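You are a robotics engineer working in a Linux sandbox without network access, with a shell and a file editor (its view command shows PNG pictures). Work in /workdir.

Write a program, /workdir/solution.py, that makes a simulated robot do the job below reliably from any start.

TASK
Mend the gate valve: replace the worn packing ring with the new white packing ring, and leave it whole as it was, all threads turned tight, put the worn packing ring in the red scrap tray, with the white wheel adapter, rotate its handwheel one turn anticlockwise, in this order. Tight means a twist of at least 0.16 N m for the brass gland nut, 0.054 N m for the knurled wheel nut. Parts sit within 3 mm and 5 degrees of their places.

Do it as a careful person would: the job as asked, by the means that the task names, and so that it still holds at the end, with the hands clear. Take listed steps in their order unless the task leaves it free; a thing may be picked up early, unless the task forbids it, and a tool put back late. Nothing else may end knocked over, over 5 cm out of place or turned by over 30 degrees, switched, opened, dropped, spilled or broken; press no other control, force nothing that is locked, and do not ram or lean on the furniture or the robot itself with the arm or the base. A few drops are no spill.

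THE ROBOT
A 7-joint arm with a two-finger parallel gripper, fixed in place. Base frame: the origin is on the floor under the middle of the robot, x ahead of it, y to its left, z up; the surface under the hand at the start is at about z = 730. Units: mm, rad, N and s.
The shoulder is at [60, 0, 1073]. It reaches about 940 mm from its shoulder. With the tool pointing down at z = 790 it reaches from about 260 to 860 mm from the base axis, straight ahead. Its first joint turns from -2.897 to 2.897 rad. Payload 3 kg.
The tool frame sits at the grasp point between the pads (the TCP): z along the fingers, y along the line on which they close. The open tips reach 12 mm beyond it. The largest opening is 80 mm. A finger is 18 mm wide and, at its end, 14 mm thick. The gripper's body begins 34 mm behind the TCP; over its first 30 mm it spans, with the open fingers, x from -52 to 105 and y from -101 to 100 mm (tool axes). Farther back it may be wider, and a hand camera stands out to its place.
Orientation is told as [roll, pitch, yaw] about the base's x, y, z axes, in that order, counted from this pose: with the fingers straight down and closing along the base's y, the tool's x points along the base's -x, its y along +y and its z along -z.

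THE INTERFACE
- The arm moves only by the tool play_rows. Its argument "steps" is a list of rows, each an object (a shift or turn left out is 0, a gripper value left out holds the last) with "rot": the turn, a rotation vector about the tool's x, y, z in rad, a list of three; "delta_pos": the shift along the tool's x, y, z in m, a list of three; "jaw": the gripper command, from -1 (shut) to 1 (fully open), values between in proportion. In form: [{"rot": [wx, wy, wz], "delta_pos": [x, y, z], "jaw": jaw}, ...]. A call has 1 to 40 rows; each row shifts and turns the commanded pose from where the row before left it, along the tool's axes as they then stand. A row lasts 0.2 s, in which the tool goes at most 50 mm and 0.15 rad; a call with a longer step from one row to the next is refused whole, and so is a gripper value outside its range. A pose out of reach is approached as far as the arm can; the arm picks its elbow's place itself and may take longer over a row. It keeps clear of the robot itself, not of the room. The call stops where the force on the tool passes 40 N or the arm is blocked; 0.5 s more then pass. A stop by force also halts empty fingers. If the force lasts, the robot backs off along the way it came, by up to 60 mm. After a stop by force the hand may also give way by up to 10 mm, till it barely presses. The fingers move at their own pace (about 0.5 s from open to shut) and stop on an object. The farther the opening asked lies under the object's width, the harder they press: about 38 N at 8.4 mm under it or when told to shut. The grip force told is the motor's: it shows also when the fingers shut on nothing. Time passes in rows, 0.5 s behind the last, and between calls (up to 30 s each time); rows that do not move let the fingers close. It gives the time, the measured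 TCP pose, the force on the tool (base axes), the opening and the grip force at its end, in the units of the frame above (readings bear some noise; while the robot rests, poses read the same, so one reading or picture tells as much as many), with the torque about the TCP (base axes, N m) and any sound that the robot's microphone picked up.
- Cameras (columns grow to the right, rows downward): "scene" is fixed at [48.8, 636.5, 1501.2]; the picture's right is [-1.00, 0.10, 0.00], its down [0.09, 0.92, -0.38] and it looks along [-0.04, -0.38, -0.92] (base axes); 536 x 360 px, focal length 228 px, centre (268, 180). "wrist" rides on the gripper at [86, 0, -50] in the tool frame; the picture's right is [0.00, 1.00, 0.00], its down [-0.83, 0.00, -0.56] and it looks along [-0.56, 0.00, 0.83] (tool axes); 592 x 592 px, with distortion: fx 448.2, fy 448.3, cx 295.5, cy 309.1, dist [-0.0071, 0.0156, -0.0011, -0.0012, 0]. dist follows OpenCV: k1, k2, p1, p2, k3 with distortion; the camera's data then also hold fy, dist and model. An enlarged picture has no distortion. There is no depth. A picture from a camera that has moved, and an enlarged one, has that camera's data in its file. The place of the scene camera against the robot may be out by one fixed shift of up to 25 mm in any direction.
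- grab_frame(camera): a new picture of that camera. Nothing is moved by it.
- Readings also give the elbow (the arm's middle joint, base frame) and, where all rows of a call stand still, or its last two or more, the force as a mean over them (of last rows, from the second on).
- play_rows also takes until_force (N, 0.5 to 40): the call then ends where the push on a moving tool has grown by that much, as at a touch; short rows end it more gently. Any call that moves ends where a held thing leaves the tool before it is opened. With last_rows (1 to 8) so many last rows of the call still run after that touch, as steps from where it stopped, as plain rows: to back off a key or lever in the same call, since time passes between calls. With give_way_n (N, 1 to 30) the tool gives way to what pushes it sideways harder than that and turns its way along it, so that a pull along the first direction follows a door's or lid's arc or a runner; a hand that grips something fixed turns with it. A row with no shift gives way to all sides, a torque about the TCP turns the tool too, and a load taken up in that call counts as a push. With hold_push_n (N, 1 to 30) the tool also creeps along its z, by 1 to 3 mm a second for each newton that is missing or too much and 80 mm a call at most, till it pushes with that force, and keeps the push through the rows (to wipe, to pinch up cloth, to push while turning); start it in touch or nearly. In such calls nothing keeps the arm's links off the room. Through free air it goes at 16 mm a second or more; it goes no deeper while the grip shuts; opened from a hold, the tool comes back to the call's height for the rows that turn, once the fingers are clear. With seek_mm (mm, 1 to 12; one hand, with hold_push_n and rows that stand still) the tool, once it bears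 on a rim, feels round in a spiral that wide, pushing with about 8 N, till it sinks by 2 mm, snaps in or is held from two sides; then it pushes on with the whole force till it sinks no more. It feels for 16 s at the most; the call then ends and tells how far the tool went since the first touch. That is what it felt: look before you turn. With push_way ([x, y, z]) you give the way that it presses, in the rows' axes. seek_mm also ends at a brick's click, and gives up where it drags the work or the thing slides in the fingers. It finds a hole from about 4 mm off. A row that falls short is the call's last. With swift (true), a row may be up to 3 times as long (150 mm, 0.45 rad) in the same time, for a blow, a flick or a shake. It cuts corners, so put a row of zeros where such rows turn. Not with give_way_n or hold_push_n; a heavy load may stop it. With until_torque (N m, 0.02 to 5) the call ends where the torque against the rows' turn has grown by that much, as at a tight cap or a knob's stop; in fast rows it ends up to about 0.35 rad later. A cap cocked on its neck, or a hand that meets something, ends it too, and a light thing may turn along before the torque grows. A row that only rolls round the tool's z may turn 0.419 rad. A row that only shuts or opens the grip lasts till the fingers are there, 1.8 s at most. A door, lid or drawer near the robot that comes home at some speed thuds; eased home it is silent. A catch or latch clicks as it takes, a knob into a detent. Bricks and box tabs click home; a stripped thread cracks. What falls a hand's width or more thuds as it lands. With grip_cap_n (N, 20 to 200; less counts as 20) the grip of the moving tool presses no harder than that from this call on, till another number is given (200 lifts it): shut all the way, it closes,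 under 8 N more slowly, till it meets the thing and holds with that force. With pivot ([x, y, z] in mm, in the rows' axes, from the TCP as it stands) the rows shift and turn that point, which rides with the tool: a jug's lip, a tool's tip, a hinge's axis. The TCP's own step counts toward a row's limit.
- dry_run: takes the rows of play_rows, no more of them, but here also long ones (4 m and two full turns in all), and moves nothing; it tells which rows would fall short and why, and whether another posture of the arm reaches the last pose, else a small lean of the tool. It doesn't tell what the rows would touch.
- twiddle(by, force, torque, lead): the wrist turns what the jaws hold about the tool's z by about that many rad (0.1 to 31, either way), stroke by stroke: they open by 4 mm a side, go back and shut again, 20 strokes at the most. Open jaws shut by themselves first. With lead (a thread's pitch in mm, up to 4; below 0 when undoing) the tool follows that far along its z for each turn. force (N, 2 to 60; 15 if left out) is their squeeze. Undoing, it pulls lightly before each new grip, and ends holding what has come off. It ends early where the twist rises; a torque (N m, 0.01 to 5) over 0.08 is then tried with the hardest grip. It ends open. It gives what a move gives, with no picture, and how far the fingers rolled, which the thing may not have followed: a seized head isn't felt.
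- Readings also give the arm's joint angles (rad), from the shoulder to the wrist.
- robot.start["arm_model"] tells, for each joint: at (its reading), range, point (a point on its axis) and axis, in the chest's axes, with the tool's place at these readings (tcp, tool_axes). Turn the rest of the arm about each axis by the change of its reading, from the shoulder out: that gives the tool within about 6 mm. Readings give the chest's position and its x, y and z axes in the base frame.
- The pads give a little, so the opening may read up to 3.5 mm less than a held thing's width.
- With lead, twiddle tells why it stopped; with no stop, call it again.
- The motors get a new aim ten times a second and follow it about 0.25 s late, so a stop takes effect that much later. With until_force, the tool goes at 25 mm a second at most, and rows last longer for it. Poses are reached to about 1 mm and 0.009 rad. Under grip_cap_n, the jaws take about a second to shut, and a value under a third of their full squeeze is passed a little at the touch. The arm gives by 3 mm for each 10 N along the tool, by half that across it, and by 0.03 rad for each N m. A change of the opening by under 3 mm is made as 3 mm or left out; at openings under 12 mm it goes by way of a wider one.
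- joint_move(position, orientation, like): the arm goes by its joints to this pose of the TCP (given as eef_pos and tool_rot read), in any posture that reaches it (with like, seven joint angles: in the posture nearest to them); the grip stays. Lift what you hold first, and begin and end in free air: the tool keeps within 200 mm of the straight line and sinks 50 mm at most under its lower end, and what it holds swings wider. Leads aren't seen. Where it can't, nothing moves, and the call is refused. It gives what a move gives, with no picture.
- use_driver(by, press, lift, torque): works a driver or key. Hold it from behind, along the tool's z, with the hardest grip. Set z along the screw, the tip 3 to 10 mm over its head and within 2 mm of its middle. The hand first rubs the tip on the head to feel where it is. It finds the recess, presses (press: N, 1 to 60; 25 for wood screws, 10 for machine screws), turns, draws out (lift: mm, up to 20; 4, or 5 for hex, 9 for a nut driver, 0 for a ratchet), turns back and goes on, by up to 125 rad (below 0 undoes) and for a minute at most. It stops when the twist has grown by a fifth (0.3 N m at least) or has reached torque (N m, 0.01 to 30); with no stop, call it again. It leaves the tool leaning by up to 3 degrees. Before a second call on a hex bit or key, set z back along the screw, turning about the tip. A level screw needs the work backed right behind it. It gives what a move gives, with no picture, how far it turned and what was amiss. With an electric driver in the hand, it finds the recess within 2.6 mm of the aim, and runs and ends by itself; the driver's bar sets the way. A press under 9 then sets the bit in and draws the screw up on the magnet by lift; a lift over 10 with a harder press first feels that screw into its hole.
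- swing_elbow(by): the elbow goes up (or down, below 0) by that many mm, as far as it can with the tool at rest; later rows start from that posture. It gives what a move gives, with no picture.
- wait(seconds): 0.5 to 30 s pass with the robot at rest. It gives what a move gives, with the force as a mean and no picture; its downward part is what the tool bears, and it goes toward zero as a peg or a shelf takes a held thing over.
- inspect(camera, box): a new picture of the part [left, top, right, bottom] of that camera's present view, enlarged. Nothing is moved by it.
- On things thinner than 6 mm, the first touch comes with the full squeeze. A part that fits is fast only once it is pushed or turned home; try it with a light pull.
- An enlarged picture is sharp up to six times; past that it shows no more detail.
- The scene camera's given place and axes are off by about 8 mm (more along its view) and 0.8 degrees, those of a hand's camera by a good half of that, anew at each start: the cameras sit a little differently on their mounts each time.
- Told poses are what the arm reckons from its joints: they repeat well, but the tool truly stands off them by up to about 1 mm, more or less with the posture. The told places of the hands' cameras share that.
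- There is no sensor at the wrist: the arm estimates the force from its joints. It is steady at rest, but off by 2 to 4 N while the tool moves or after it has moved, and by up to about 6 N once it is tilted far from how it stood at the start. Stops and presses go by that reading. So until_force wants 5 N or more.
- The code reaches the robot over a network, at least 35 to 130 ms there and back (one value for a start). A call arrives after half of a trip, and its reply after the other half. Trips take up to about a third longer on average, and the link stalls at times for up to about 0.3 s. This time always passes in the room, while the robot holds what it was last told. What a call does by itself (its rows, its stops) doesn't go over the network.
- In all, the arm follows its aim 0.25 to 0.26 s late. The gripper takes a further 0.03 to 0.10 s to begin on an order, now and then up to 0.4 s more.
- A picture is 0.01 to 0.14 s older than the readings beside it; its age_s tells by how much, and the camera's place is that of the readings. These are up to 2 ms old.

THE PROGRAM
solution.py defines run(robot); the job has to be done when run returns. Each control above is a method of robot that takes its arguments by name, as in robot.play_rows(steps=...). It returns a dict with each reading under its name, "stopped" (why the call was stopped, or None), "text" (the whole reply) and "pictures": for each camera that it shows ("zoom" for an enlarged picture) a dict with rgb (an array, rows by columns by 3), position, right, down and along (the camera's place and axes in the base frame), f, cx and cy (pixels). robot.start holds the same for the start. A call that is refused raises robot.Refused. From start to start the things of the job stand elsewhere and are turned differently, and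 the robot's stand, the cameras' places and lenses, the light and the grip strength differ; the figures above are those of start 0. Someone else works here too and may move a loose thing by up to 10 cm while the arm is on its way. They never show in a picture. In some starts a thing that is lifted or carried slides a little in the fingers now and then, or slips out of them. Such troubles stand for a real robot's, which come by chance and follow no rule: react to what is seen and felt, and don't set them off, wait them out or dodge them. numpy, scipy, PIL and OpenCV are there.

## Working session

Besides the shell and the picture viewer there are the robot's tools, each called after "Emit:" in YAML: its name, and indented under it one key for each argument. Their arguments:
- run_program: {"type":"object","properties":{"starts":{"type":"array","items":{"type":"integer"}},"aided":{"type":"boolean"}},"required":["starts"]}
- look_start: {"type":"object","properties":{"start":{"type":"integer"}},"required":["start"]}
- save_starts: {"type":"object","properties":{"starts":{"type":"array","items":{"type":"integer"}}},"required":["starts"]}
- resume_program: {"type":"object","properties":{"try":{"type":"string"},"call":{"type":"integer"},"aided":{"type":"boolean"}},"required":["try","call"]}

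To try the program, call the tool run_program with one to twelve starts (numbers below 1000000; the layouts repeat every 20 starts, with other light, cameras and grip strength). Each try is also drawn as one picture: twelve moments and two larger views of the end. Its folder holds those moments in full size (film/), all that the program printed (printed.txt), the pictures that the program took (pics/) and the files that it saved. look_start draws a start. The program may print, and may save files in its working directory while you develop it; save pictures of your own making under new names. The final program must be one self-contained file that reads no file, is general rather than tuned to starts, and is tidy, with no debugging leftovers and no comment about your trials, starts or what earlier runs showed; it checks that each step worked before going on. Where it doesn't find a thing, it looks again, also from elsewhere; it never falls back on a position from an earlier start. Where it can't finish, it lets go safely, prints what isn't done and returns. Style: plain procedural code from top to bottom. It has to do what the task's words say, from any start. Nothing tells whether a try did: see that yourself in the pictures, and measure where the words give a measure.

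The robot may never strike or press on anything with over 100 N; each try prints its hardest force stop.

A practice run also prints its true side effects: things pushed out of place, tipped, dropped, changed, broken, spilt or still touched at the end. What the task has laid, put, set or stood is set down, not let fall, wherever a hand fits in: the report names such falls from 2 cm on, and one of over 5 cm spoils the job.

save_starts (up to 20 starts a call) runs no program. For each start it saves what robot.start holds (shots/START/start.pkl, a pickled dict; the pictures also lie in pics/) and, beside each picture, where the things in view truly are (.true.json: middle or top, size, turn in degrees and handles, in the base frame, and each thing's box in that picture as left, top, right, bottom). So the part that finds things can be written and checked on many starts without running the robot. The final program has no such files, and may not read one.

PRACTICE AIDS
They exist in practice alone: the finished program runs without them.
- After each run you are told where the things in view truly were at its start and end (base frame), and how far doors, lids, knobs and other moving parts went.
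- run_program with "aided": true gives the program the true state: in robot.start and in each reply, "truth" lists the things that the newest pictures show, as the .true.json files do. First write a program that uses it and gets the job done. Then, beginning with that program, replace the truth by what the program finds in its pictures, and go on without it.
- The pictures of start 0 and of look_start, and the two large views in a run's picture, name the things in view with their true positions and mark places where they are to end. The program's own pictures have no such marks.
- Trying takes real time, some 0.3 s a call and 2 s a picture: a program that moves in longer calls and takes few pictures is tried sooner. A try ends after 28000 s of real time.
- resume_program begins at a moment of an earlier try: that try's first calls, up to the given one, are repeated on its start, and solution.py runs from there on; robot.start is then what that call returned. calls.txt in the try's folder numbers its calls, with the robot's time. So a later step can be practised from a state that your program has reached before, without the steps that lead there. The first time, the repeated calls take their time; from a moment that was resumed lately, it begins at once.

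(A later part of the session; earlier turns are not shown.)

```bash
cd /workdir && cat src/20_vision.py
```

```text
# ---------------------------------------------------------------- outlines
# An outline is an array of edge points in the thing's own frame (origin at the
# middle of its top, z up). Columns: place (3), tangent (3), the way it must face
# to be seen (3, or none), and a bulge that moves it sideways in the picture (1),
# which gives the silhouette of a rod or tube round it.

def circle(radius, z, count, side=0):
    """side 0: seen from above; 1: seen from outside; -1: seen from inside."""
    a = (np.arange(count) + 0.5) / count * TAU
    c, s, o = np.cos(a), np.sin(a), np.zeros(count)
    facing = np.c_[side * c, side * s, o + (side == 0)]
    return np.c_[radius * c, radius * s, o + z, -s, c, o, facing, o]


def line(a, b, count, facing=(0, 0, 1), bulge=0.0):
    a, b = np.array(a, float), np.array(b, float)
    k = (np.arange(count)[:, None] + 0.5) / count
    rest = np.r_[(b - a) / np.linalg.norm(b - a), facing, bulge]
    return np.c_[a + k * (b - a), np.tile(rest, (count, 1))]


def polygon(corners, z, count, outside=False):
    """Corners run anticlockwise; outside: each side is seen from outside only."""
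    sides = []
    for a, b in zip(corners, np.roll(corners, -1, 0)):
        facing = (b[1] - a[1], a[0] - b[0], 0) if outside else (0, 0, 1)
        sides.append(line([*a, z], [*b, z], count, facing))
    return np.vstack(sides)


def regular(sides, across_flats):
    a = np.arange(sides) * TAU / sides
    return across_flats / 2 / np.cos(np.pi / sides) * np.c_[np.cos(a), np.sin(a)]


def rectangle(length, width):
    return np.array([[1, 1], [-1, 1], [-1, -1], [1, -1]]) * [length / 2, width / 2]


def ring_outline(outer, bore, height, bevel, bore_bevel):
    return np.vstack([circle(outer - bevel, 0, 40), circle(outer, -bevel, 40, 1),
                      circle(bore + bore_bevel, 0, 32), circle(bore, -bore_bevel, 32, -1),
                      circle(outer, bevel - height, 40, 1)])


def gland_outline(*holes):
    corners = regular(6, 23.78)
    edges = [line([*c, -0.1], [*c, -26], 8, (*c, 0)) for c in corners * 0.997]
    edges += [polygon(regular(6, 23.58), 0, 10), polygon(corners, -0.1, 8, True), polygon(corners, -26, 8, True)]
    for hole in holes:
        edges += [circle(hole + 0.1, 0, 32), circle(hole, -0.1, 32, -1)]
    return np.vstack(edges)


def rim_outline(z):
    """The handwheel's rim: a tube with six lobes."""
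    a = np.linspace(0, TAU, 720, endpoint=False)
    radius = np.cos(6 * np.outer(a, range(4))) @ (21.39, 1.72, 0.66, 0.23)
    centre = np.c_[radius * np.cos(a), radius * np.sin(a), np.full(720, z)]
    tangent = np.roll(centre, -1, 0) - np.roll(centre, 1, 0)
    tangent /= np.linalg.norm(tangent, axis=1, keepdims=True)
    rim = np.c_[centre, tangent, np.tile([0, 0, 1, 5.05], (720, 1))]
    return rim[np.isin(np.arange(720) % 120, (0, 2, 4, 7, 12, 24, 36, 48, 60, 72, 84, 96, 108, 113, 116, 118))]


def wheel_outline(rim_z, square=True):
    hole = [polygon(rectangle(5.85, 5.85), 0, 10)] if square else []
    return np.vstack([rim_outline(rim_z), circle(8.51, 0, 48), *hole])


def nut_outline(top):
    return np.vstack([circle(8.32, top, 48), circle(3.27, top, 32), circle(2.74, top - 0.54, 32, -1)])


def flanks(radius, upper, lower, count):
    """The silhouette of an upright rod."""
    return np.vstack([line([0, 0, upper], [0, 0, lower], count, (0, 0, 0), s * radius) for s in (1, -1)])


def moved(outline, turn, shift):
    vectors = (outline[:, :9].reshape(-1, 3) @ turn.T).reshape(-1, 9)
    return np.c_[vectors[:, :3] + shift, vectors[:, 3:], outline[:, 9]]


def both_ends(top, foot, length):
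    """A part's outline for any side, from those of its two ends; what lies inside it is left out."""
    whole = np.vstack([top, moved(foot, FINGERS_DOWN, -UP * length)])
    return whole[(whole[:, :2] * whole[:, 6:8]).sum(1) >= 0]


def adapter_outline():
    """A disc with a rounded fin along x."""
    edges = [circle(36, -44, 60), circle(36, -60, 40, 1)]
    for s in (1, -1):
        edges += [line([-28, 2.1 * s, -4.9], [28, 2.1 * s, -4.9], 20, (0, -s, 0.2), -4.9 * s),
                  line([29.3 * s, -3, -4.9], [29.3 * s, 3, -4.9], 4, (-s, 0, 0.2), 4.9 * s),
                  line([33.84 * s, -6, -43], [33.84 * s, 6, -43], 6, (s, 0, 0))]
        edges += [line([33.39 * s, y, -43], [33.39 * s, y, -31], 6, (s, 0, -0.3)) for y in (6.94, -6.94)]
    return np.vstack(edges)


def describe(name, outline, radius, height, **more):
    """The sizes of a thing. A gripper at the thing's yaw takes it the right way.

    symmetry: the turn after which it looks the same (0: it is round).
    colour, finish: what marks it out in a wide view and in a close one.
    hold: height of the TCP over its top in a grip; width: the opening then, or less by slack.
    leans: those of the hand that can take it from the bench; lean: the one for the stem.
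    seat: height of its top over the bench when it is on the valve;
    rest: how much higher it stands before it is screwed down.
    fallen: the other ways in which it can lie, described as things of their own that are down;
    tip: for these, the hand's lean at which it is let go to turn it over.
    """
    usual = dict(symmetry=0, grain=0.13, colour=None, finish=None, squeeze=200, slack=3.5,
                 leans=(0, 0.3, -0.3, -0.55, 0.6), lean=0, rest=0, lead=0, fallen=(), down=False, tip=0,
                 at=None, axes=np.eye(3), mounted=False, home=None, shunned=())
    return SimpleNamespace(name=name, outline=outline, radius=radius, height=height, **{**usual, **more})


def fallen_form(part, outline, radius, height, lean=-0.3, tip=0.9, **more):
    kept = dict(width=part.width, squeeze=part.squeeze, symmetry=part.symmetry, grain=part.grain,
                colour=part.colour, finish=part.finish)
    return describe(part.name, outline, radius, height, down=True, leans=(lean,), tip=tip, **{**kept, **more})


def upside_down(part, outline, **more):
    return fallen_form(part, outline, part.radius, part.height, **{"hold": -part.height / 3, **more})


def toppled(part, outline, angle, height, middle=None, **more):
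    """A part that lies with its top tilted towards -x; it is taken so far from its top as middle says."""
    turn = Rotation.from_euler("zy", [TAU / 4, -angle]).as_matrix()
    outline = moved(outline, turn, turn[:, 2] * (middle or part.height / 2) - UP * height / 2)
    usual = dict(radius=part.radius + 2, hold=-height / 2, width=part.width + 1, symmetry=TAU,
                 grain=max(0.25, part.grain))
    return fallen_form(part, outline, height=height, **{**usual, **more})


def as_lump(form):
    """A fallen part that is to be taken any way round, just to move it."""
    return describe(form.name, form.outline, form.radius, form.height, hold=form.hold, width=2 * form.radius,
                    slack=1.5 * form.radius, squeeze=form.squeeze, grain=form.grain, down=True,
                    at=form.at, axes=form.axes)


def add_fallen_forms(adapter, nut, wheel, gland, *rings):
    boss = np.vstack([circle(6.31, 0, 48), circle(2.76, 0, 32), circle(6.31, -3, 32, 1), circle(8.24, -3, 48)])
    knurl = [line([*c, -1.5], [*c, -10], 4, (*c, 0)) for c in regular(24, 17.4)]
    whole = both_ends(np.vstack([nut.outline, circle(8.6, -0.6, 24, 1), flanks(8.8, -0.6, -10.8, 20), *knurl]),
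                      np.vstack([boss[::2], circle(6.31, 0, 32, 1), circle(8.6, -3.2, 24, 1)]), nut.height)
    nut.fallen = (toppled(nut, whole, TAU / 4, 17.4), toppled(nut, whole, 0.77, 18.8, lean=0, tip=0.8),
                  upside_down(nut, boss))
    mouth = gland_outline(9)
    gland.fallen = (toppled(gland, both_ends(gland.outline, mouth, gland.height), TAU / 4, 23.8),
                    upside_down(gland, mouth))
    whole = both_ends(wheel_outline(-3.59, square=False), wheel_outline(-5.41, square=False), wheel.height)
    wheel.fallen = (upside_down(wheel, wheel_outline(-5.41), lean=-0.55, tip=1.35),
                    toppled(wheel, whole, TAU / 4, 52, width=57))
    mouth = np.vstack([circle(36, 0, 40), circle(32.2, 0, 40)])
    cup = np.vstack([mouth, circle(11, -13, 16), circle(36, -17.6, 32, 1)])
    whole = np.vstack([moved(mouth, FINGERS_DOWN, -60 * UP), circle(36, -42.4, 48, 1), circle(36, -60, 48, 1),
                       flanks(36, -42.4, -60, 8), line([-28, 0, -3.6], [28, 0, -3.6], 24, (0, -1, 1), -4.9),
                       *(line([29.8 * s, 0, -28], [29.8 * s, 0, -6], 12, (0, -1, 1), 4.9 * s) for s in (1, -1))])
    adapter.fallen = (upside_down(adapter, cup, hold=-8, width=72, symmetry=0),
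                      toppled(adapter, whole, 2.15, 68.2, middle=52, radius=50, hold=-29, width=72, tip=1.2))
    for ring in rings:
        end = np.vstack([ring.outline[:-40], flanks(7.77, -0.5, -ring.height / 2, 7)])
        ring.fallen = (toppled(ring, both_ends(end, end, ring.height), TAU / 4, 15.5, symmetry=TAU / 2),)


def describe_things():
    ring = ring_outline(7.74, 4.3, 7.96, 0.55, 0.76)
    nut = describe("wheel nut", nut_outline(0), 9, 14, hold=3, width=16.7, seat=143, rest=3,
                   finish="brass", lead=1.0, pinch=20, torque=0.09)
    wheel = describe("handwheel", wheel_outline(-3.59), 29, 9, hold=4.3, width=49, seat=129, rest=1,
                     symmetry=TAU / 6, grain=0.3, colour="red")
    gland = describe("gland nut", gland_outline(4.58), 14, 26, hold=2.5, width=23.4, seat=107, rest=4,
                     symmetry=TAU / 6, finish="brass", lead=1.5, pinch=30, torque=0.25)
    collar = describe("gland ring", ring_outline(7.81, 4.3, 7.03, 0.42, 0.76), 8, 7, hold=6.5, width=14.6,
                      seat=103, finish="brass", squeeze=20)
    worn = describe("worn packing ring", ring, 8, 8, hold=5.8, width=14.3, seat=96, finish="grey", squeeze=20, lean=0.6)
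    new = describe("new packing ring", ring, 8, 8, hold=6.0, width=14.3, seat=96, finish="white", squeeze=20)
    adapter = describe("wheel adapter", adapter_outline(), 36, 60, hold=-12, width=13.7, seat=178,
                       symmetry=TAU / 2, grain=0.35, colour="pale")
    add_fallen_forms(adapter, nut, wheel, gland, collar, worn, new)
    return dict(
        nut=nut, wheel=wheel, gland=gland, collar=collar, worn=worn, new=new, adapter=adapter,
        crown=describe("handwheel with its nut", np.vstack([rim_outline(-3.59), nut_outline(14)[::2]]), 29, 9,
                       seat=129, symmetry=TAU / 6, grain=0.3),
        tray=describe("scrap tray", polygon(rectangle(106, 85), 0, 24), 70, 26,
                      symmetry=TAU / 2, grain=0.8, colour="red"),
        plate=describe("base plate", polygon(rectangle(400, 90), 0, 40), 205, 18, symmetry=TAU / 2, grain=1.5))


# ---------------------------------------------------------------- matching

def project(view, points):
    q = (np.asarray(points, float) - view["at"]) @ view["axes"]
    return q[..., :2] / q[..., 2:] * view["f"] + view["centre"]


def on_plane(view, pixels, z):
    d = (np.asarray(pixels, float) - view["centre"]) / view["f"]
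    ray = np.concatenate([d, np.ones_like(d[..., :1])], -1) @ view["axes"].T
    return view["at"] + ray * (z - view["at"][2]) / ray[..., 2:]


def hide(view, points):
    """Leaves out of the view whatever lies behind the hull of these points."""
    points = points[(points - view["at"]) @ view["axes"][:, 2] > 10]
    if len(points):
        cv2.fillConvexPoly(view["shown"], cv2.convexHull(project(view, points).astype(np.int32)), 0)


def placed(origin, axes, steps):
    """Poses from steps (shift, then turn, both in the given axes)."""
    turns = Rotation.from_euler("zyx", steps[..., :2:-1]).as_matrix()
    return origin + steps[..., :3] @ axes.T, axes @ turns


def draw(view, outline, origins, axes):
    """Pixels, picture normals and visibility of an outline at many poses."""
    kind = np.float32 if len(origins) > 1 else np.float64
    turn = (view["axes"].T @ axes).astype(kind).transpose(1, 0, 2)
    shift = ((origins - view["at"]) @ view["axes"]).astype(kind).T
    o = outline.T.astype(kind)
    q, t, facing = turn @ o[:3] + shift[..., None], turn @ o[3:6], turn @ o[6:9]
    normal = np.array([q[1] * t[2] - t[1] * q[2], t[0] * q[2] - q[0] * t[2]])
    normal /= np.hypot(*normal) + 1e-9
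    pixels = q[:2] / q[2]
    if o[9].any():
        slant = np.sqrt(1 + (pixels * normal).sum(0) ** 2)
        pixels += normal * slant * o[9] / q[2]
    pixels = pixels * kind(view["f"]) + view["centre"].astype(kind)[:, None, None]
    return pixels, normal, (facing * q).sum(0) <= 0


def edge_field(view, blur):
    """Per pixel: the edge's direction (as a doubled angle) whatever its contrast, and 1 if hidden."""
    smooth = cv2.GaussianBlur(16 * np.sqrt(view["rgb"].astype(np.float32) + 10), (0, 0), blur)
    gx = cv2.Sobel(smooth, cv2.CV_32F, 1, 0) * blur / 8
    gy = cv2.Sobel(smooth, cv2.CV_32F, 0, 1) * blur / 8
    xx, yy, xy = (gx * gx).mean(2), (gy * gy).mean(2), (gx * gy).mean(2)
    shown = view["shown"] / (xx + yy + 1.5)
    return np.dstack([(xx - yy) * shown, 2 * xy * shown, 1 - view["shown"]]).astype(np.float32)


def agreement(view, field, outline, origins, axes, centred=False):
    """How well the edges run along the outline at each pose; if centred, mere stripes score nothing."""
    scores = []
    for i in range(0, len(origins), 4000):
        (u, v), (nx, ny), seen = draw(view, outline, origins[i:i + 4000], axes[i:i + 4000])
        e = cv2.remap(field, u.astype(np.float32), v.astype(np.float32), cv2.INTER_LINEAR, borderValue=(0, 0, 1))
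        ways = np.array([nx * nx - ny * ny, 2 * nx * ny]) * seen
        if centred:
            ways -= seen * ways.sum(2, keepdims=True) / (seen.sum(1, keepdims=True) + 1)
        count = np.maximum((seen * (1 - e[..., 2])).sum(1), 0.75 * seen.sum(1))
        scores.append((e[..., 0] * ways[0] + e[..., 1] * ways[1]).sum(1) / (count + 1))
    return np.concatenate(scores)


def edge_points(view, outline, origin, axes, reach):
    """The strongest edge within reach (pixels) of each visible outline point."""
    pixels, normal, seen = draw(view, outline, origin[None], axes[None])
    pixels, normal = pixels[:, 0].T, normal[:, 0].T
    smooth = cv2.GaussianBlur(view["rgb"].astype(np.float32), (0, 0), 0.9)
    offsets = np.arange(-reach - 0.5, reach + 0.51, 0.25)
    probe = pixels[:, None] + offsets[:, None] * normal[:, None]
    tangent = normal[:, None, ::-1] * [1, -1]
    profile = sum(cv2.remap(smooth, (probe + k * tangent).astype(np.float32), None, cv2.INTER_CUBIC)
                  for k in (-1.5, 0, 1.5)) / 3
    slope = np.linalg.norm(profile[:, 4:] - profile[:, :-4], axis=2)
    peak = slope.argmax(1)
    good = seen[0] & (peak > 0) & (peak < slope.shape[1] - 1) & (slope.max(1) > 1.5)
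    good &= cv2.remap(view["shown"], probe.astype(np.float32), None, cv2.INTER_NEAREST).all(1)
    return (pixels + offsets[peak + 2, None] * normal)[good], good


def misses(view, outline, origin, axes, points):
    """How far (pixels) the drawn outline runs from the edge points found for it."""
    pixels, normal, _ = draw(view, outline, origin[None], axes[None])
    return ((pixels[:, 0].T - points) * normal[:, 0].T).sum(1)


def match(view, outline, origin, span, axes=np.eye(3), grain=0.13):
    """Finds an outline within +-span (3 shifts, 3 turns) of a pose.

    grain is the size (mm) of the finest detail to be matched. Returns the
    origin, the axes and a score from about 0 (nothing) to 1 (every edge seen).
    """
    origin, span = np.array(origin, float), np.array(span, float)
    scale = view["f"] / abs((origin - view["at"]) @ view["axes"][:, 2])
    size = np.linalg.norm(outline[:, :2], axis=1).max()
    lever = np.array([1, 1, 1, size, size, size])
    grain = max(grain, 0.9 / scale)
    coarse = max(3 * grain, 0.45)
    cells = np.maximum(1, span * lever / coarse / [1, 1, 2, 3, 3, 1.5]).prod()
    random = np.random.default_rng(0)
    steps = random.uniform(-1, 1, (int(np.clip(8 * cells, 3000, 120000)), 6)) * span
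    for blur in np.geomspace(coarse, grain, 5):
        field = edge_field(view, max(0.9, blur * scale))
        for _ in range(2):
            scores = agreement(view, field, outline, *placed(origin, axes, steps))
            best = steps[np.argsort(-scores)[:150]]
            jitter = random.normal(size=(3000, 6)) * blur / lever * random.choice([0.5, 1.5], (3000, 1))
            slide = (origin - view["at"]) @ axes
            slide *= 8 * blur / np.linalg.norm(slide) * (span[2] > 0)
            jitter[:, :3] += random.normal(size=(3000, 1)) * slide
            steps = np.vstack([best, np.clip(np.repeat(best, 20, 0) + jitter, -span, span)])
    step, free = best[0], span > 0

    def pose(values):
        step[free] = values
        return placed(origin, axes, step)

    for reach in (2.2, 1.6):
        points, good = edge_points(view, outline, *pose(step[free]), max(1.5, reach * grain * scale))
        if good.sum() < 15:
            break
        before = step[free].copy()
        fit = least_squares(
            lambda x: np.r_[misses(view, outline[good], *pose(before + x / lever[free]), points), 0.2 * x],
            np.zeros(free.sum()), loss="cauchy", f_scale=0.6)
        pose(before + fit.x / lever[free])
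    found, turned = pose(step[free])
    return found, turned, float(agreement(view, field, outline, found[None], turned[None])[0])


def tints(view):
    """Logarithms of red to green and of green to blue, per pixel."""
    level = np.log(cv2.GaussianBlur(view["rgb"].astype(np.float32), (0, 0), 1.5) + 6)
    return level[..., :2] - level[..., 1:]


def coloured(view, colour):
    red, yellow = np.moveaxis(tints(view) - view["white"], 2, 0)
    if colour == "red":
        return (red > 0.55) & (yellow < 0.35)
    if colour == "blue":
        return (red < -0.2) & (yellow < -0.2)
    if colour == "pale":
        return abs(red + yellow) < 0.25
    return (red > 0.08) & (red < 0.5) & (yellow < 0.65) & (red + yellow > 0.25)


def sample(view, image, points):
    """An image of the view at these points in space; 0 outside of it."""
    pixels = project(view, points)
    pixels[(points - view["at"]) @ view["axes"][:, 2] < 10] = -1
    column, row = np.round(pixels).astype(int).T
    inside = (column >= 0) & (row >= 0) & (column < image.shape[1]) & (row < image.shape[0])
    return np.where(inside, image[row * inside, column * inside], 0)


def finish_of(view, thing):
    """Tells parts of the same shape apart by their colour."""
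    points = thing.at + thing.outline[:, :3] * (0.8, 0.8, 1) @ thing.axes.T
    warmth = np.median(sample(view, (tints(view) - view["white"]).sum(2), points))
    brightness = np.median(sample(view, view["rgb"].mean(2), points))
    if warmth > 0.45:
        return "brass"
    return "white" if brightness > 105 * np.exp(2 * warmth) else "grey"


def lattice(centre, reach, pitch):
    line_up = np.arange(-reach, reach + 1e-6, pitch)
    x, y = np.meshgrid(line_up, line_up)
    return centre + np.c_[x.ravel(), y.ravel(), np.zeros(x.size)]


def proposals(view, thing, centre, reach, colour, avoid):
    """The likeliest poses of a thing, level with centre, away from the places to avoid."""
    scale = view["f"] / np.linalg.norm(centre - view["at"])
    blur = max((2.8 if thing.down else 3.8) * thing.grain, thing.radius / 20, 0.9 / scale)
    places = lattice(centre, reach, 1.4 * blur)
    share = np.ones(view["rgb"].shape[:2], np.float32)
    if colour:
        share = cv2.blur(coloured(view, colour).astype(np.float32), (int(40 * scale) + 1,) * 2)
    places = places[sample(view, share, places) > 0.25]
    for other in avoid:
        places = places[apart(places, other.at) > other.radius]
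    if not len(places):
        return []
    field = edge_field(view, blur * scale)
    turns = spin(np.arange(0, thing.symmetry + 1e-6, 2.5 * blur / thing.radius)[:, None])
    sparse = thing.outline[::max(2, len(thing.outline) // 100)]
    scores = np.array([agreement(view, field, sparse, places, np.tile(turn, (len(places), 1, 1)), centred=True)
                       for turn in turns])
    found = []
    while len(found) < 4 and scores.max() > 0.28:
        turn, place = np.unravel_index(scores.argmax(), scores.shape)
        found.append((places[place], turns[turn]))
        scores[:, apart(places, places[place]) < thing.radius] = 0
    return found
```

```bash
cd /workdir && cat src/30_arm.py; cat src/90_dev.py
```

```text
# ---------------------------------------------------------------- the arm

def hand(yaw, lean=0.0):
    """Tool axes with the fingers down; a lean raises the camera's side."""
    return Rotation.from_euler("yz", [lean, yaw]).as_matrix() @ FINGERS_DOWN


def bearing(job, at):
    return np.arctan2(at[1] - job.shoulder[1], at[0] - job.shoulder[0])


def wrist_turn(job, at, yaw):
    middle = np.mean(WRIST_RANGE)
    return wrap(yaw - bearing(job, at) - middle) + middle


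def within_range(job, at, yaw):
    return WRIST_RANGE[0] < wrist_turn(job, at, yaw) < WRIST_RANGE[1]


def yaws_for(job, at, thing, best=0.0):
    """The yaws at which the hand can take a thing there, first those that turn the wrist nearest to best."""
    if thing.symmetry:
        yaws = heading(thing.axes) + np.arange(0, TAU - 0.1, min(thing.symmetry, TAU / 2))
    else:
        yaws = bearing(job, at) + np.arange(24) * TAU / 24
    yaws = [yaw for yaw in yaws if within_range(job, at, yaw)]
    return sorted(yaws, key=lambda yaw: abs(wrist_turn(job, at, yaw) - best))


def over(job, at, height):
    return np.array([at[0], at[1], job.bench + height])


def within_reach(job, at):
    out = np.r_[at[:2] - job.shoulder[:2], 0]
    return at + out * (np.clip(np.linalg.norm(out), 330, 730) / np.linalg.norm(out) - 1)


def reaches(job, at, axes):
    out = (at - job.shoulder) @ axes
    return np.hypot(np.hypot(*out[:2]) - WRIST[0], out[2] - WRIST[1]) < ARM_LENGTH


def wrist_bends(job, at, axes):
    """Near the robot, the wrist cannot bend far enough to tilt the hand outwards."""
    return axes[:, 2] @ spin(bearing(job, at))[:, 0] < max(0.01, (apart(at, job.shoulder) - 330) / 400)


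def stretch(job, at, axes):
    """The least outward tilt of the hand with which the arm reaches a pose."""
    for angle in np.arange(0, 0.61, 0.1):
        turn = Rotation.from_rotvec(-angle * spin(bearing(job, at))[:, 1]).as_matrix()
        if reaches(job, at, turn @ axes):
            break
    return turn


def note(job, reading, own_motion=False):
    job.reading = reading
    job.at = np.array(reading["eef_pos"], float)
    job.axes = Rotation.from_euler("xyz", reading["tool_rot"]).as_matrix() @ FINGERS_DOWN
    if own_motion or reading["stopped"]:
        job.aim, job.aim_axes = job.at, job.axes
    return reading["stopped"]


def step_between(at, axes, to, to_axes):
    return {"delta_pos": ((to - at) @ axes / 1000).tolist(),
            "rot": Rotation.from_matrix(axes.T @ to_axes).as_rotvec().tolist()}


def follow(job, poses, **options):
    """Goes through the poses, one to a row. Returns why it stopped short, or None."""
    poses = [(job.aim, job.aim_axes), *poses]
    rows = [step_between(*a, *b) for a, b in zip(poses, poses[1:])]
    job.aim, job.aim_axes = poses[-1]
    for first in range(0, len(rows), 40):
        stop = note(job, job.robot.play_rows(steps=rows[first:first + 40], **options))
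        if stop:
            break
    check_hold(job)
    return stop


def path_to(job, to, axes, pace):
    """A straight path, or an arc if it leads far round the robot; the wrist turns as its range allows."""
    at, start = job.aim, job.aim_axes
    round_by = bearing(job, to) - bearing(job, at)
    arc = round_by if abs(round_by) > 0.9 else 0.0
    first, last = at - job.shoulder, spin(-arc) @ (to - job.shoulder)
    length = np.linalg.norm(last - first) + abs(arc) * apart([at, to], job.shoulder).max()
    swing = wrap(heading(axes) - heading(start))
    if abs(swing) > 0.05:
        joint = job.reading["joint angles"][6]
        now = wrap(heading(start) - bearing(job, at) + joint) - joint
        swing = wrist_turn(job, to, heading(axes)) - now + round_by
    rest = Rotation.from_matrix((spin(swing) @ start).T @ axes).as_rotvec()
    count = int(max(length / pace, (abs(swing) + np.linalg.norm(rest)) / 0.14)) + 1
    return [(job.shoulder + spin(k * arc) @ (first + k * (last - first)),
             spin(k * swing) @ start @ Rotation.from_rotvec(k * rest).as_matrix())
            for k in np.arange(1, count + 1) / count]


def go(job, to, axes=None, pace=40):
    """Moves through free air; pace is in mm for each row."""
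    stop = follow(job, path_to(job, to, job.aim_axes if axes is None else axes, pace))
    if not stop and np.linalg.norm(job.at - to) > 6:
        note(job, job.robot.wait(seconds=1.0))
    if stop or np.linalg.norm(job.at - to) > 6:
        job.aim, job.aim_axes = job.at, job.axes
        raise Mishap(f"the arm fell short of its aim ({stop or 'out of reach'})")


def feel_down(job, z, pace, force=8):
    """Lowers the hand to a height; tells whether it touched something before."""
    to = np.r_[job.aim[:2], z]
    return z < job.aim[2] and bool(follow(job, path_to(job, to, job.aim_axes, pace), until_force=force))


def swing(job, angle, climb=0.0, pace=0.12):
    """Turns the hand about the stem; pace is in rad for each row."""
    centre, at, axes = np.r_[job.valve[:2], 0], job.aim, job.aim_axes
    count = int(abs(angle) / pace) + 1
    stop = follow(job, [(centre + spin(k * angle) @ (at - centre) + k * climb * UP, spin(k * angle) @ axes)
                        for k in np.arange(1, count + 1) / count])
    if stop:
        raise Mishap(f"the arm was stopped: {stop}")


def travel_height(job):
    """The height over the bench at which the hand and its load pass over the valve."""
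    hanging = job.held.height + job.held.hold - FINGER_TIP if job.held else 0
    return TRAVEL + max(0, hanging - 15) + 35 * job.adapter.mounted


def rise(job):
    """Goes straight up to the height for travel, gently at first."""
    top = job.bench + travel_height(job)
    for z, pace in ((min(top, job.aim[2] + 20), 6), (top, 25)):
        if job.aim[2] < z - 1:
            go(job, np.r_[job.aim[:2], z], pace=pace)


def gates(job, far):
    """The way of a load from the valve to a place: square to the pipe, then clear of the base plate."""
    along, across, _ = (far - job.valve) @ job.plate.axes
    side = np.copysign(GATE + job.held.radius, across)
    way = [(0, side, 0)]
    if abs(across) < abs(side) and abs(along) > 100:
        way.append((np.clip(along, -230, 230), side, 0))
    return job.valve + np.array(way) @ job.plate.axes.T


def travel(job, to, axes):
    """Goes up, across and down, so as to pass over the valve."""
    if apart(job.aim, to) > 15:
        rise(job)
        if twisted(job):
            unwind(job)
        stops = [(to, axes)]
        if job.held and apart(job.aim, job.valve) < 40 < apart(to, job.valve):
            stops = [(gate, job.aim_axes) for gate in gates(job, to)] + stops
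        elif job.held and apart(to, job.valve) < 40 < apart(job.aim, job.valve):
            stops = [(gate, axes) for gate in gates(job, job.aim)[::-1]] + stops
        for at, turned in stops:
            go(job, over(job, at, max(travel_height(job), to[2] - job.bench)), turned, pace=30 if job.held else 45)
    if np.linalg.norm(to - job.aim) > 0.01 or not np.allclose(axes, job.aim_axes):
        go(job, to, axes, pace=25)
    raise_elbow(job)


def hover(job, at, yaw, higher=0):
    at = over(job, at, travel_height(job) + higher)
    travel(job, at, stretch(job, at, hand(yaw)) @ hand(yaw))


def raise_elbow(job):
    """Long turns of the wrist make the elbow wander sideways; this brings it back."""
    aside = (job.reading["elbow"] - job.shoulder) @ spin(bearing(job, job.at))[:, 1]
    if abs(aside) > 70 and job.at[2] > job.bench + STEM_TIP:
        note(job, job.robot.swing_elbow(by=300))
        check_hold(job)


def twisted(job):
    return abs(job.reading["joint angles"][2]) > 1.6


def unwind(job):
    """Brings the arm back into its usual posture, high up where its upper arm stands upright."""
    yaw = float(bearing(job, job.at))
    at = over(job, job.shoulder + 540 * spin(yaw)[:, 0], OVERVIEW + 40)
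    for to, axes in ((np.r_[job.aim[:2], at[2]], job.aim_axes), (at, hand(yaw))):
        note(job, job.robot.swing_elbow(by=300))
        follow(job, path_to(job, to, axes, 25))
    reading = job.robot.joint_move(position=at.tolist(), orientation=[0, 0, yaw], like=[yaw, 0, 0, 2.1, 0, 1.1, 0])
    note(job, reading, own_motion=True)
    check_hold(job)


def settle(job):
    """Takes out what is left between the aim and the measured pose."""
    for _ in range(4):
        row = step_between(job.at, job.axes, job.aim, job.aim_axes)
        shift, turn = np.linalg.norm(row["delta_pos"]) * 1000, np.linalg.norm(row["rot"])
        if shift < 0.3 and turn < 0.008:
            return
        if shift > 8 or turn > 0.08:
            job.aim, job.aim_axes = job.at, job.axes
            raise Mishap("the arm does not reach its aim")
        if turn < 0.008:
            del row["rot"]
        stop = note(job, job.robot.play_rows(steps=[row]))
        check_hold(job)
        if stop:
            raise Mishap(f"the arm was stopped: {stop}")


def work_jaws(job, jaw, **options):
    """A stop by force halts the fingers; they are then told again."""
    for _ in range(3):
        if not note(job, job.robot.play_rows(steps=[{"jaw": jaw}], **options)):
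            return


def open_to(job, width):
    job.held = None
    if abs(job.reading["width"] - width) > 3:
        work_jaws(job, min(1.0, width / 40 - 1))


def grip(job, thing):
    work_jaws(job, -1.0, grip_cap_n=thing.squeeze)
    if not -thing.slack < job.reading["width"] - thing.width < 4.5:
        open_to(job, thing.width + 20)
        raise Mishap(f"the grip on the {thing.name} missed")
    job.held = thing
    remember_hold(job)


def remember_hold(job):
    job.hold = (job.held.at - job.at) @ job.axes, job.axes.T @ job.held.axes


def check_hold(job):
    """Keeps track of the held thing, and notices when it has left the fingers."""
    thing = job.held
    if thing is None:
        return
    thing.at, thing.axes = job.at + job.axes @ job.hold[0], job.axes @ job.hold[1]
    if job.reading["stopped"]:
        note(job, job.robot.wait(seconds=0.8))
    if job.reading["width"] < thing.width - thing.slack - 1.5:
        job.held = None
        thing.at, thing.axes = over(job, thing.at, thing.height), spin(heading(thing.axes))
        thing.mounted = apart(thing.at, job.valve) < 10
        raise Mishap(f"the {thing.name} slipped out of the fingers")



# ================================================================ development wrapper
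import pickle as _pk, time as _tm, traceback as _tb, base64 as _b64, zlib as _zl
np.set_printoptions(precision=2, suppress=True, linewidth=200)
_TR = []; _KEY = dict(nut='knurled', wheel='handwheel', crown='handwheel', gland='gland nut', collar='gland ring', worn='worn', new='white packing', adapter='adapter', tray='tray')
_T = {}; _L = []; _M = []; _C = [0]
def _log(*a):
    _L.append(f"[{_C[0]}] " + " ".join(str(x) for x in a))
class _Proxy:
    def __init__(s, r): s.r = r; s.Refused = r.Refused; s.start = r.start
    def __getattr__(s, n):
        f = getattr(s.r, n)
        def call(**k):
            _C[0] += 1; t = _tm.time(); r = f(**k); _T[n] = _T.get(n, 0) + _tm.time() - t
            if n in ('inspect', 'grab_frame'): _TR[:] = r.get('truth') or []
            if n in ('play_rows', 'twiddle', 'wait', 'swing_elbow', 'joint_move') and (r.get('stopped') or r.get('heard') or n in ('twiddle', 'swing_elbow', 'joint_move') or 'grip_cap_n' in k or 'hold_push_n' in k):
                _log('   ', n, {a: b for a, b in k.items() if a != 'steps'}, 't', r['time'], r['eef_pos'], r['tool_rot'], 'F', r['contact_force'], 'Tz', r['ft_torque'][2], 'w', r['width'], r.get('heard') or '', r.get('fingers rolled') or '', r.get('strokes') or '', np.round(r['joint angles'], 1) if n != 'play_rows' else '', 'stop:', (r['stopped'] or '')[:(60 if 'changed by' in (r['stopped'] or '') else 250)])
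            return r
        return call
_match, _look, _run, _carry = match, look, run, carry_out
_names = {}
def look(job, points=None):
    v = _look(job, points); v['call'] = _C[0]; v['tcp'] = job.at.copy(); v['truth'] = list(_TR); v['held'] = job.held.name if job.held else None
    return v
def match(view, outline, origin, span, axes=np.eye(3), grain=0.13):
    t = _tm.time(); r = _match(view, outline, origin, span, axes, grain); n = _names.get(id(outline), '?')
    e = np.degrees(Rotation.from_matrix(r[1]).as_euler('xyz'))
    _log('match', n, 'HELD' if view.get('held') else '', 'score %.2f' % r[2], r[0], 'd', r[0] - origin, 'rpy', e.round(1), 'span', np.array(span)[[0, 2, 3]], '%.1fs' % (_tm.time() - t), *[('TRUE', x['centre'][:2], x.get('foot_top_z'), x.get('yaw'), x.get('tilt')) for x in _TR if _KEY.get(n.split('/')[0], '?') in x['name'] and 'centre' in x], *[('STEM', x['now']) for x in _TR if 'now' in x and n in ('wheel', 'crown')])
    _M.append((n, {k: v for k, v in view.items() if k not in ('rgb', 'shown')}, np.array(origin), np.array(span), axes, r))
    return r
def _wrap(name):
    f = globals()[name]
    def g(job, *a, **k):
        _log(name, *[getattr(x, 'name', x if isinstance(x, (float, int, np.ndarray)) and np.size(x) < 4 else '') for x in a])
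        r = f(job, *a, **k)
        if name == 'solve_mount': _L.pop(); _log('mount', job.mount[:3], job.mount[3:] * 100, job.nut.at, 'err %.2f' % r)
        if name == 'how_it_lies': _log('LIES', r and _names.get(id(r.outline)))
        if name == 'turn_missing': _log('missing deg', np.degrees(r))
        if name == 'map_bench': _pk.dump((job.cells, job.elbow_room, job.strangers, obstacles(job, job.plate)), open('map.pkl', 'wb'))
        return r
    globals()[name] = g
for _n in ('fetch', 'park', 'search', 'thread_on', 'tighten', 'lift_off', 'set_down', 'solve_mount', 'map_bench', 'recover', 'survey', 'unscrew', 'stroke', 'put_back', 'turn_missing', 'tip_over', 'how_it_lies', 'unwind'):
    _wrap(_n)
_bg = best_grip
def best_grip(job, thing, places, floor, points, leans):
    t = _tm.time(); r = _bg(job, thing, places, floor, points, leans)
    _log('grip', r.at, 'wrist %.2f lean %.2f roll %.2f open %.0f room %.1f' % (wrist_turn(job, r.at, heading(r.axes)), np.arcsin(r.axes[2, 0]), r.axes[2, 1], r.opening, r.room))
    return r
_pp = parking_place
def parking_place(job, thing, lean):
    t = _tm.time(); r = _pp(job, thing, lean)
    _log('place', r[0], ((r[0] - job.valve) @ job.plate.axes)[:2], 'r %.0f wrist %.2f lean %.2f %.1fs' % (apart(r[0], job.shoulder), wrist_turn(job, *r), lean, _tm.time() - t))
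    return r
_rc = recover
def recover(job):
    _log('joints', np.round(job.reading['joint angles'], 2), job.at, job.reading['tool_rot'], job.reading['text'][-200:].replace('\n', ' ') if 'short' in job.reading['text'] else ''); _rc(job)
def print(*a):
    import builtins; _log('PRINT', *a); builtins.print(*a)
def carry_out(job, name, step, *things):
    _log('STEP', name, 't', job.reading['time'], np.round(job.reading['joint angles'], 1))
    state = {k: v for k, v in vars(job).items() if k not in ('robot', 'reading')}
    state['lens'] = dict(job.lens, rgb=np.zeros_like(job.lens['rgb']))
    open('state_%02d.z' % _C[1], 'wb').write(_zl.compress(_pk.dumps((_C[0], _C[1], state)))); _C[1] += 1
    if _STOP is not None and _C[1] > _STOP: raise SystemError('dev stop')
    return _carry(job, name, step, *things)
def run(robot):
    _L.clear(); _M.clear(); _C[:] = [0, 0]; robot = _Proxy(robot); t = _tm.time()
    try:
        if _STATE:
            _C[0], _C[1], state = _pk.loads(_zl.decompress(_b64.b64decode(_STATE)))
            fresh = describe_things()
            for k, v in fresh.items():
                vars(state[k]).update({a: b for a, b in vars(v).items() if a not in ('at', 'axes', 'mounted', 'home') or a not in vars(state[k])})
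            job = SimpleNamespace(robot=robot, **state); job.reading = dict(robot.start); _C[0] += 1
            aim = job.aim, job.aim_axes; note(job, robot.r.wait(seconds=0.5)); job.aim, job.aim_axes = aim
        else:
            job = begin(robot)
        for k, v in vars(job).items():
            if isinstance(v, SimpleNamespace):
                v.outline = v.outline.copy(); _names[id(v.outline)] = k
                for i, f in enumerate(v.fallen): _names[id(f.outline)] = k + '/' + ('lean' if f.leans[0] == 0 else 'side' if f.symmetry >= np.pi else 'down')
        if _EXTRA: return globals()[_EXTRA](job)
        steps = plan(job)[_C[1]:]
        while steps and carry_out(job, *steps[0]): steps.pop(0)
        print('DONE' if not steps else 'NOT DONE ' + steps[0][0], 'sim', job.reading['time'], 'calls', _C[0], 'real %.0f' % (_tm.time() - t))
    except SystemError: pass
    except Exception: print(_tb.format_exc()[-900:])
    finally:
        _log({k: round(v) for k, v in _T.items()}); open('log.txt', 'w').write('\n'.join(_L) + '\n'); _pk.dump(_M, open('matches.pkl', 'wb'))
```

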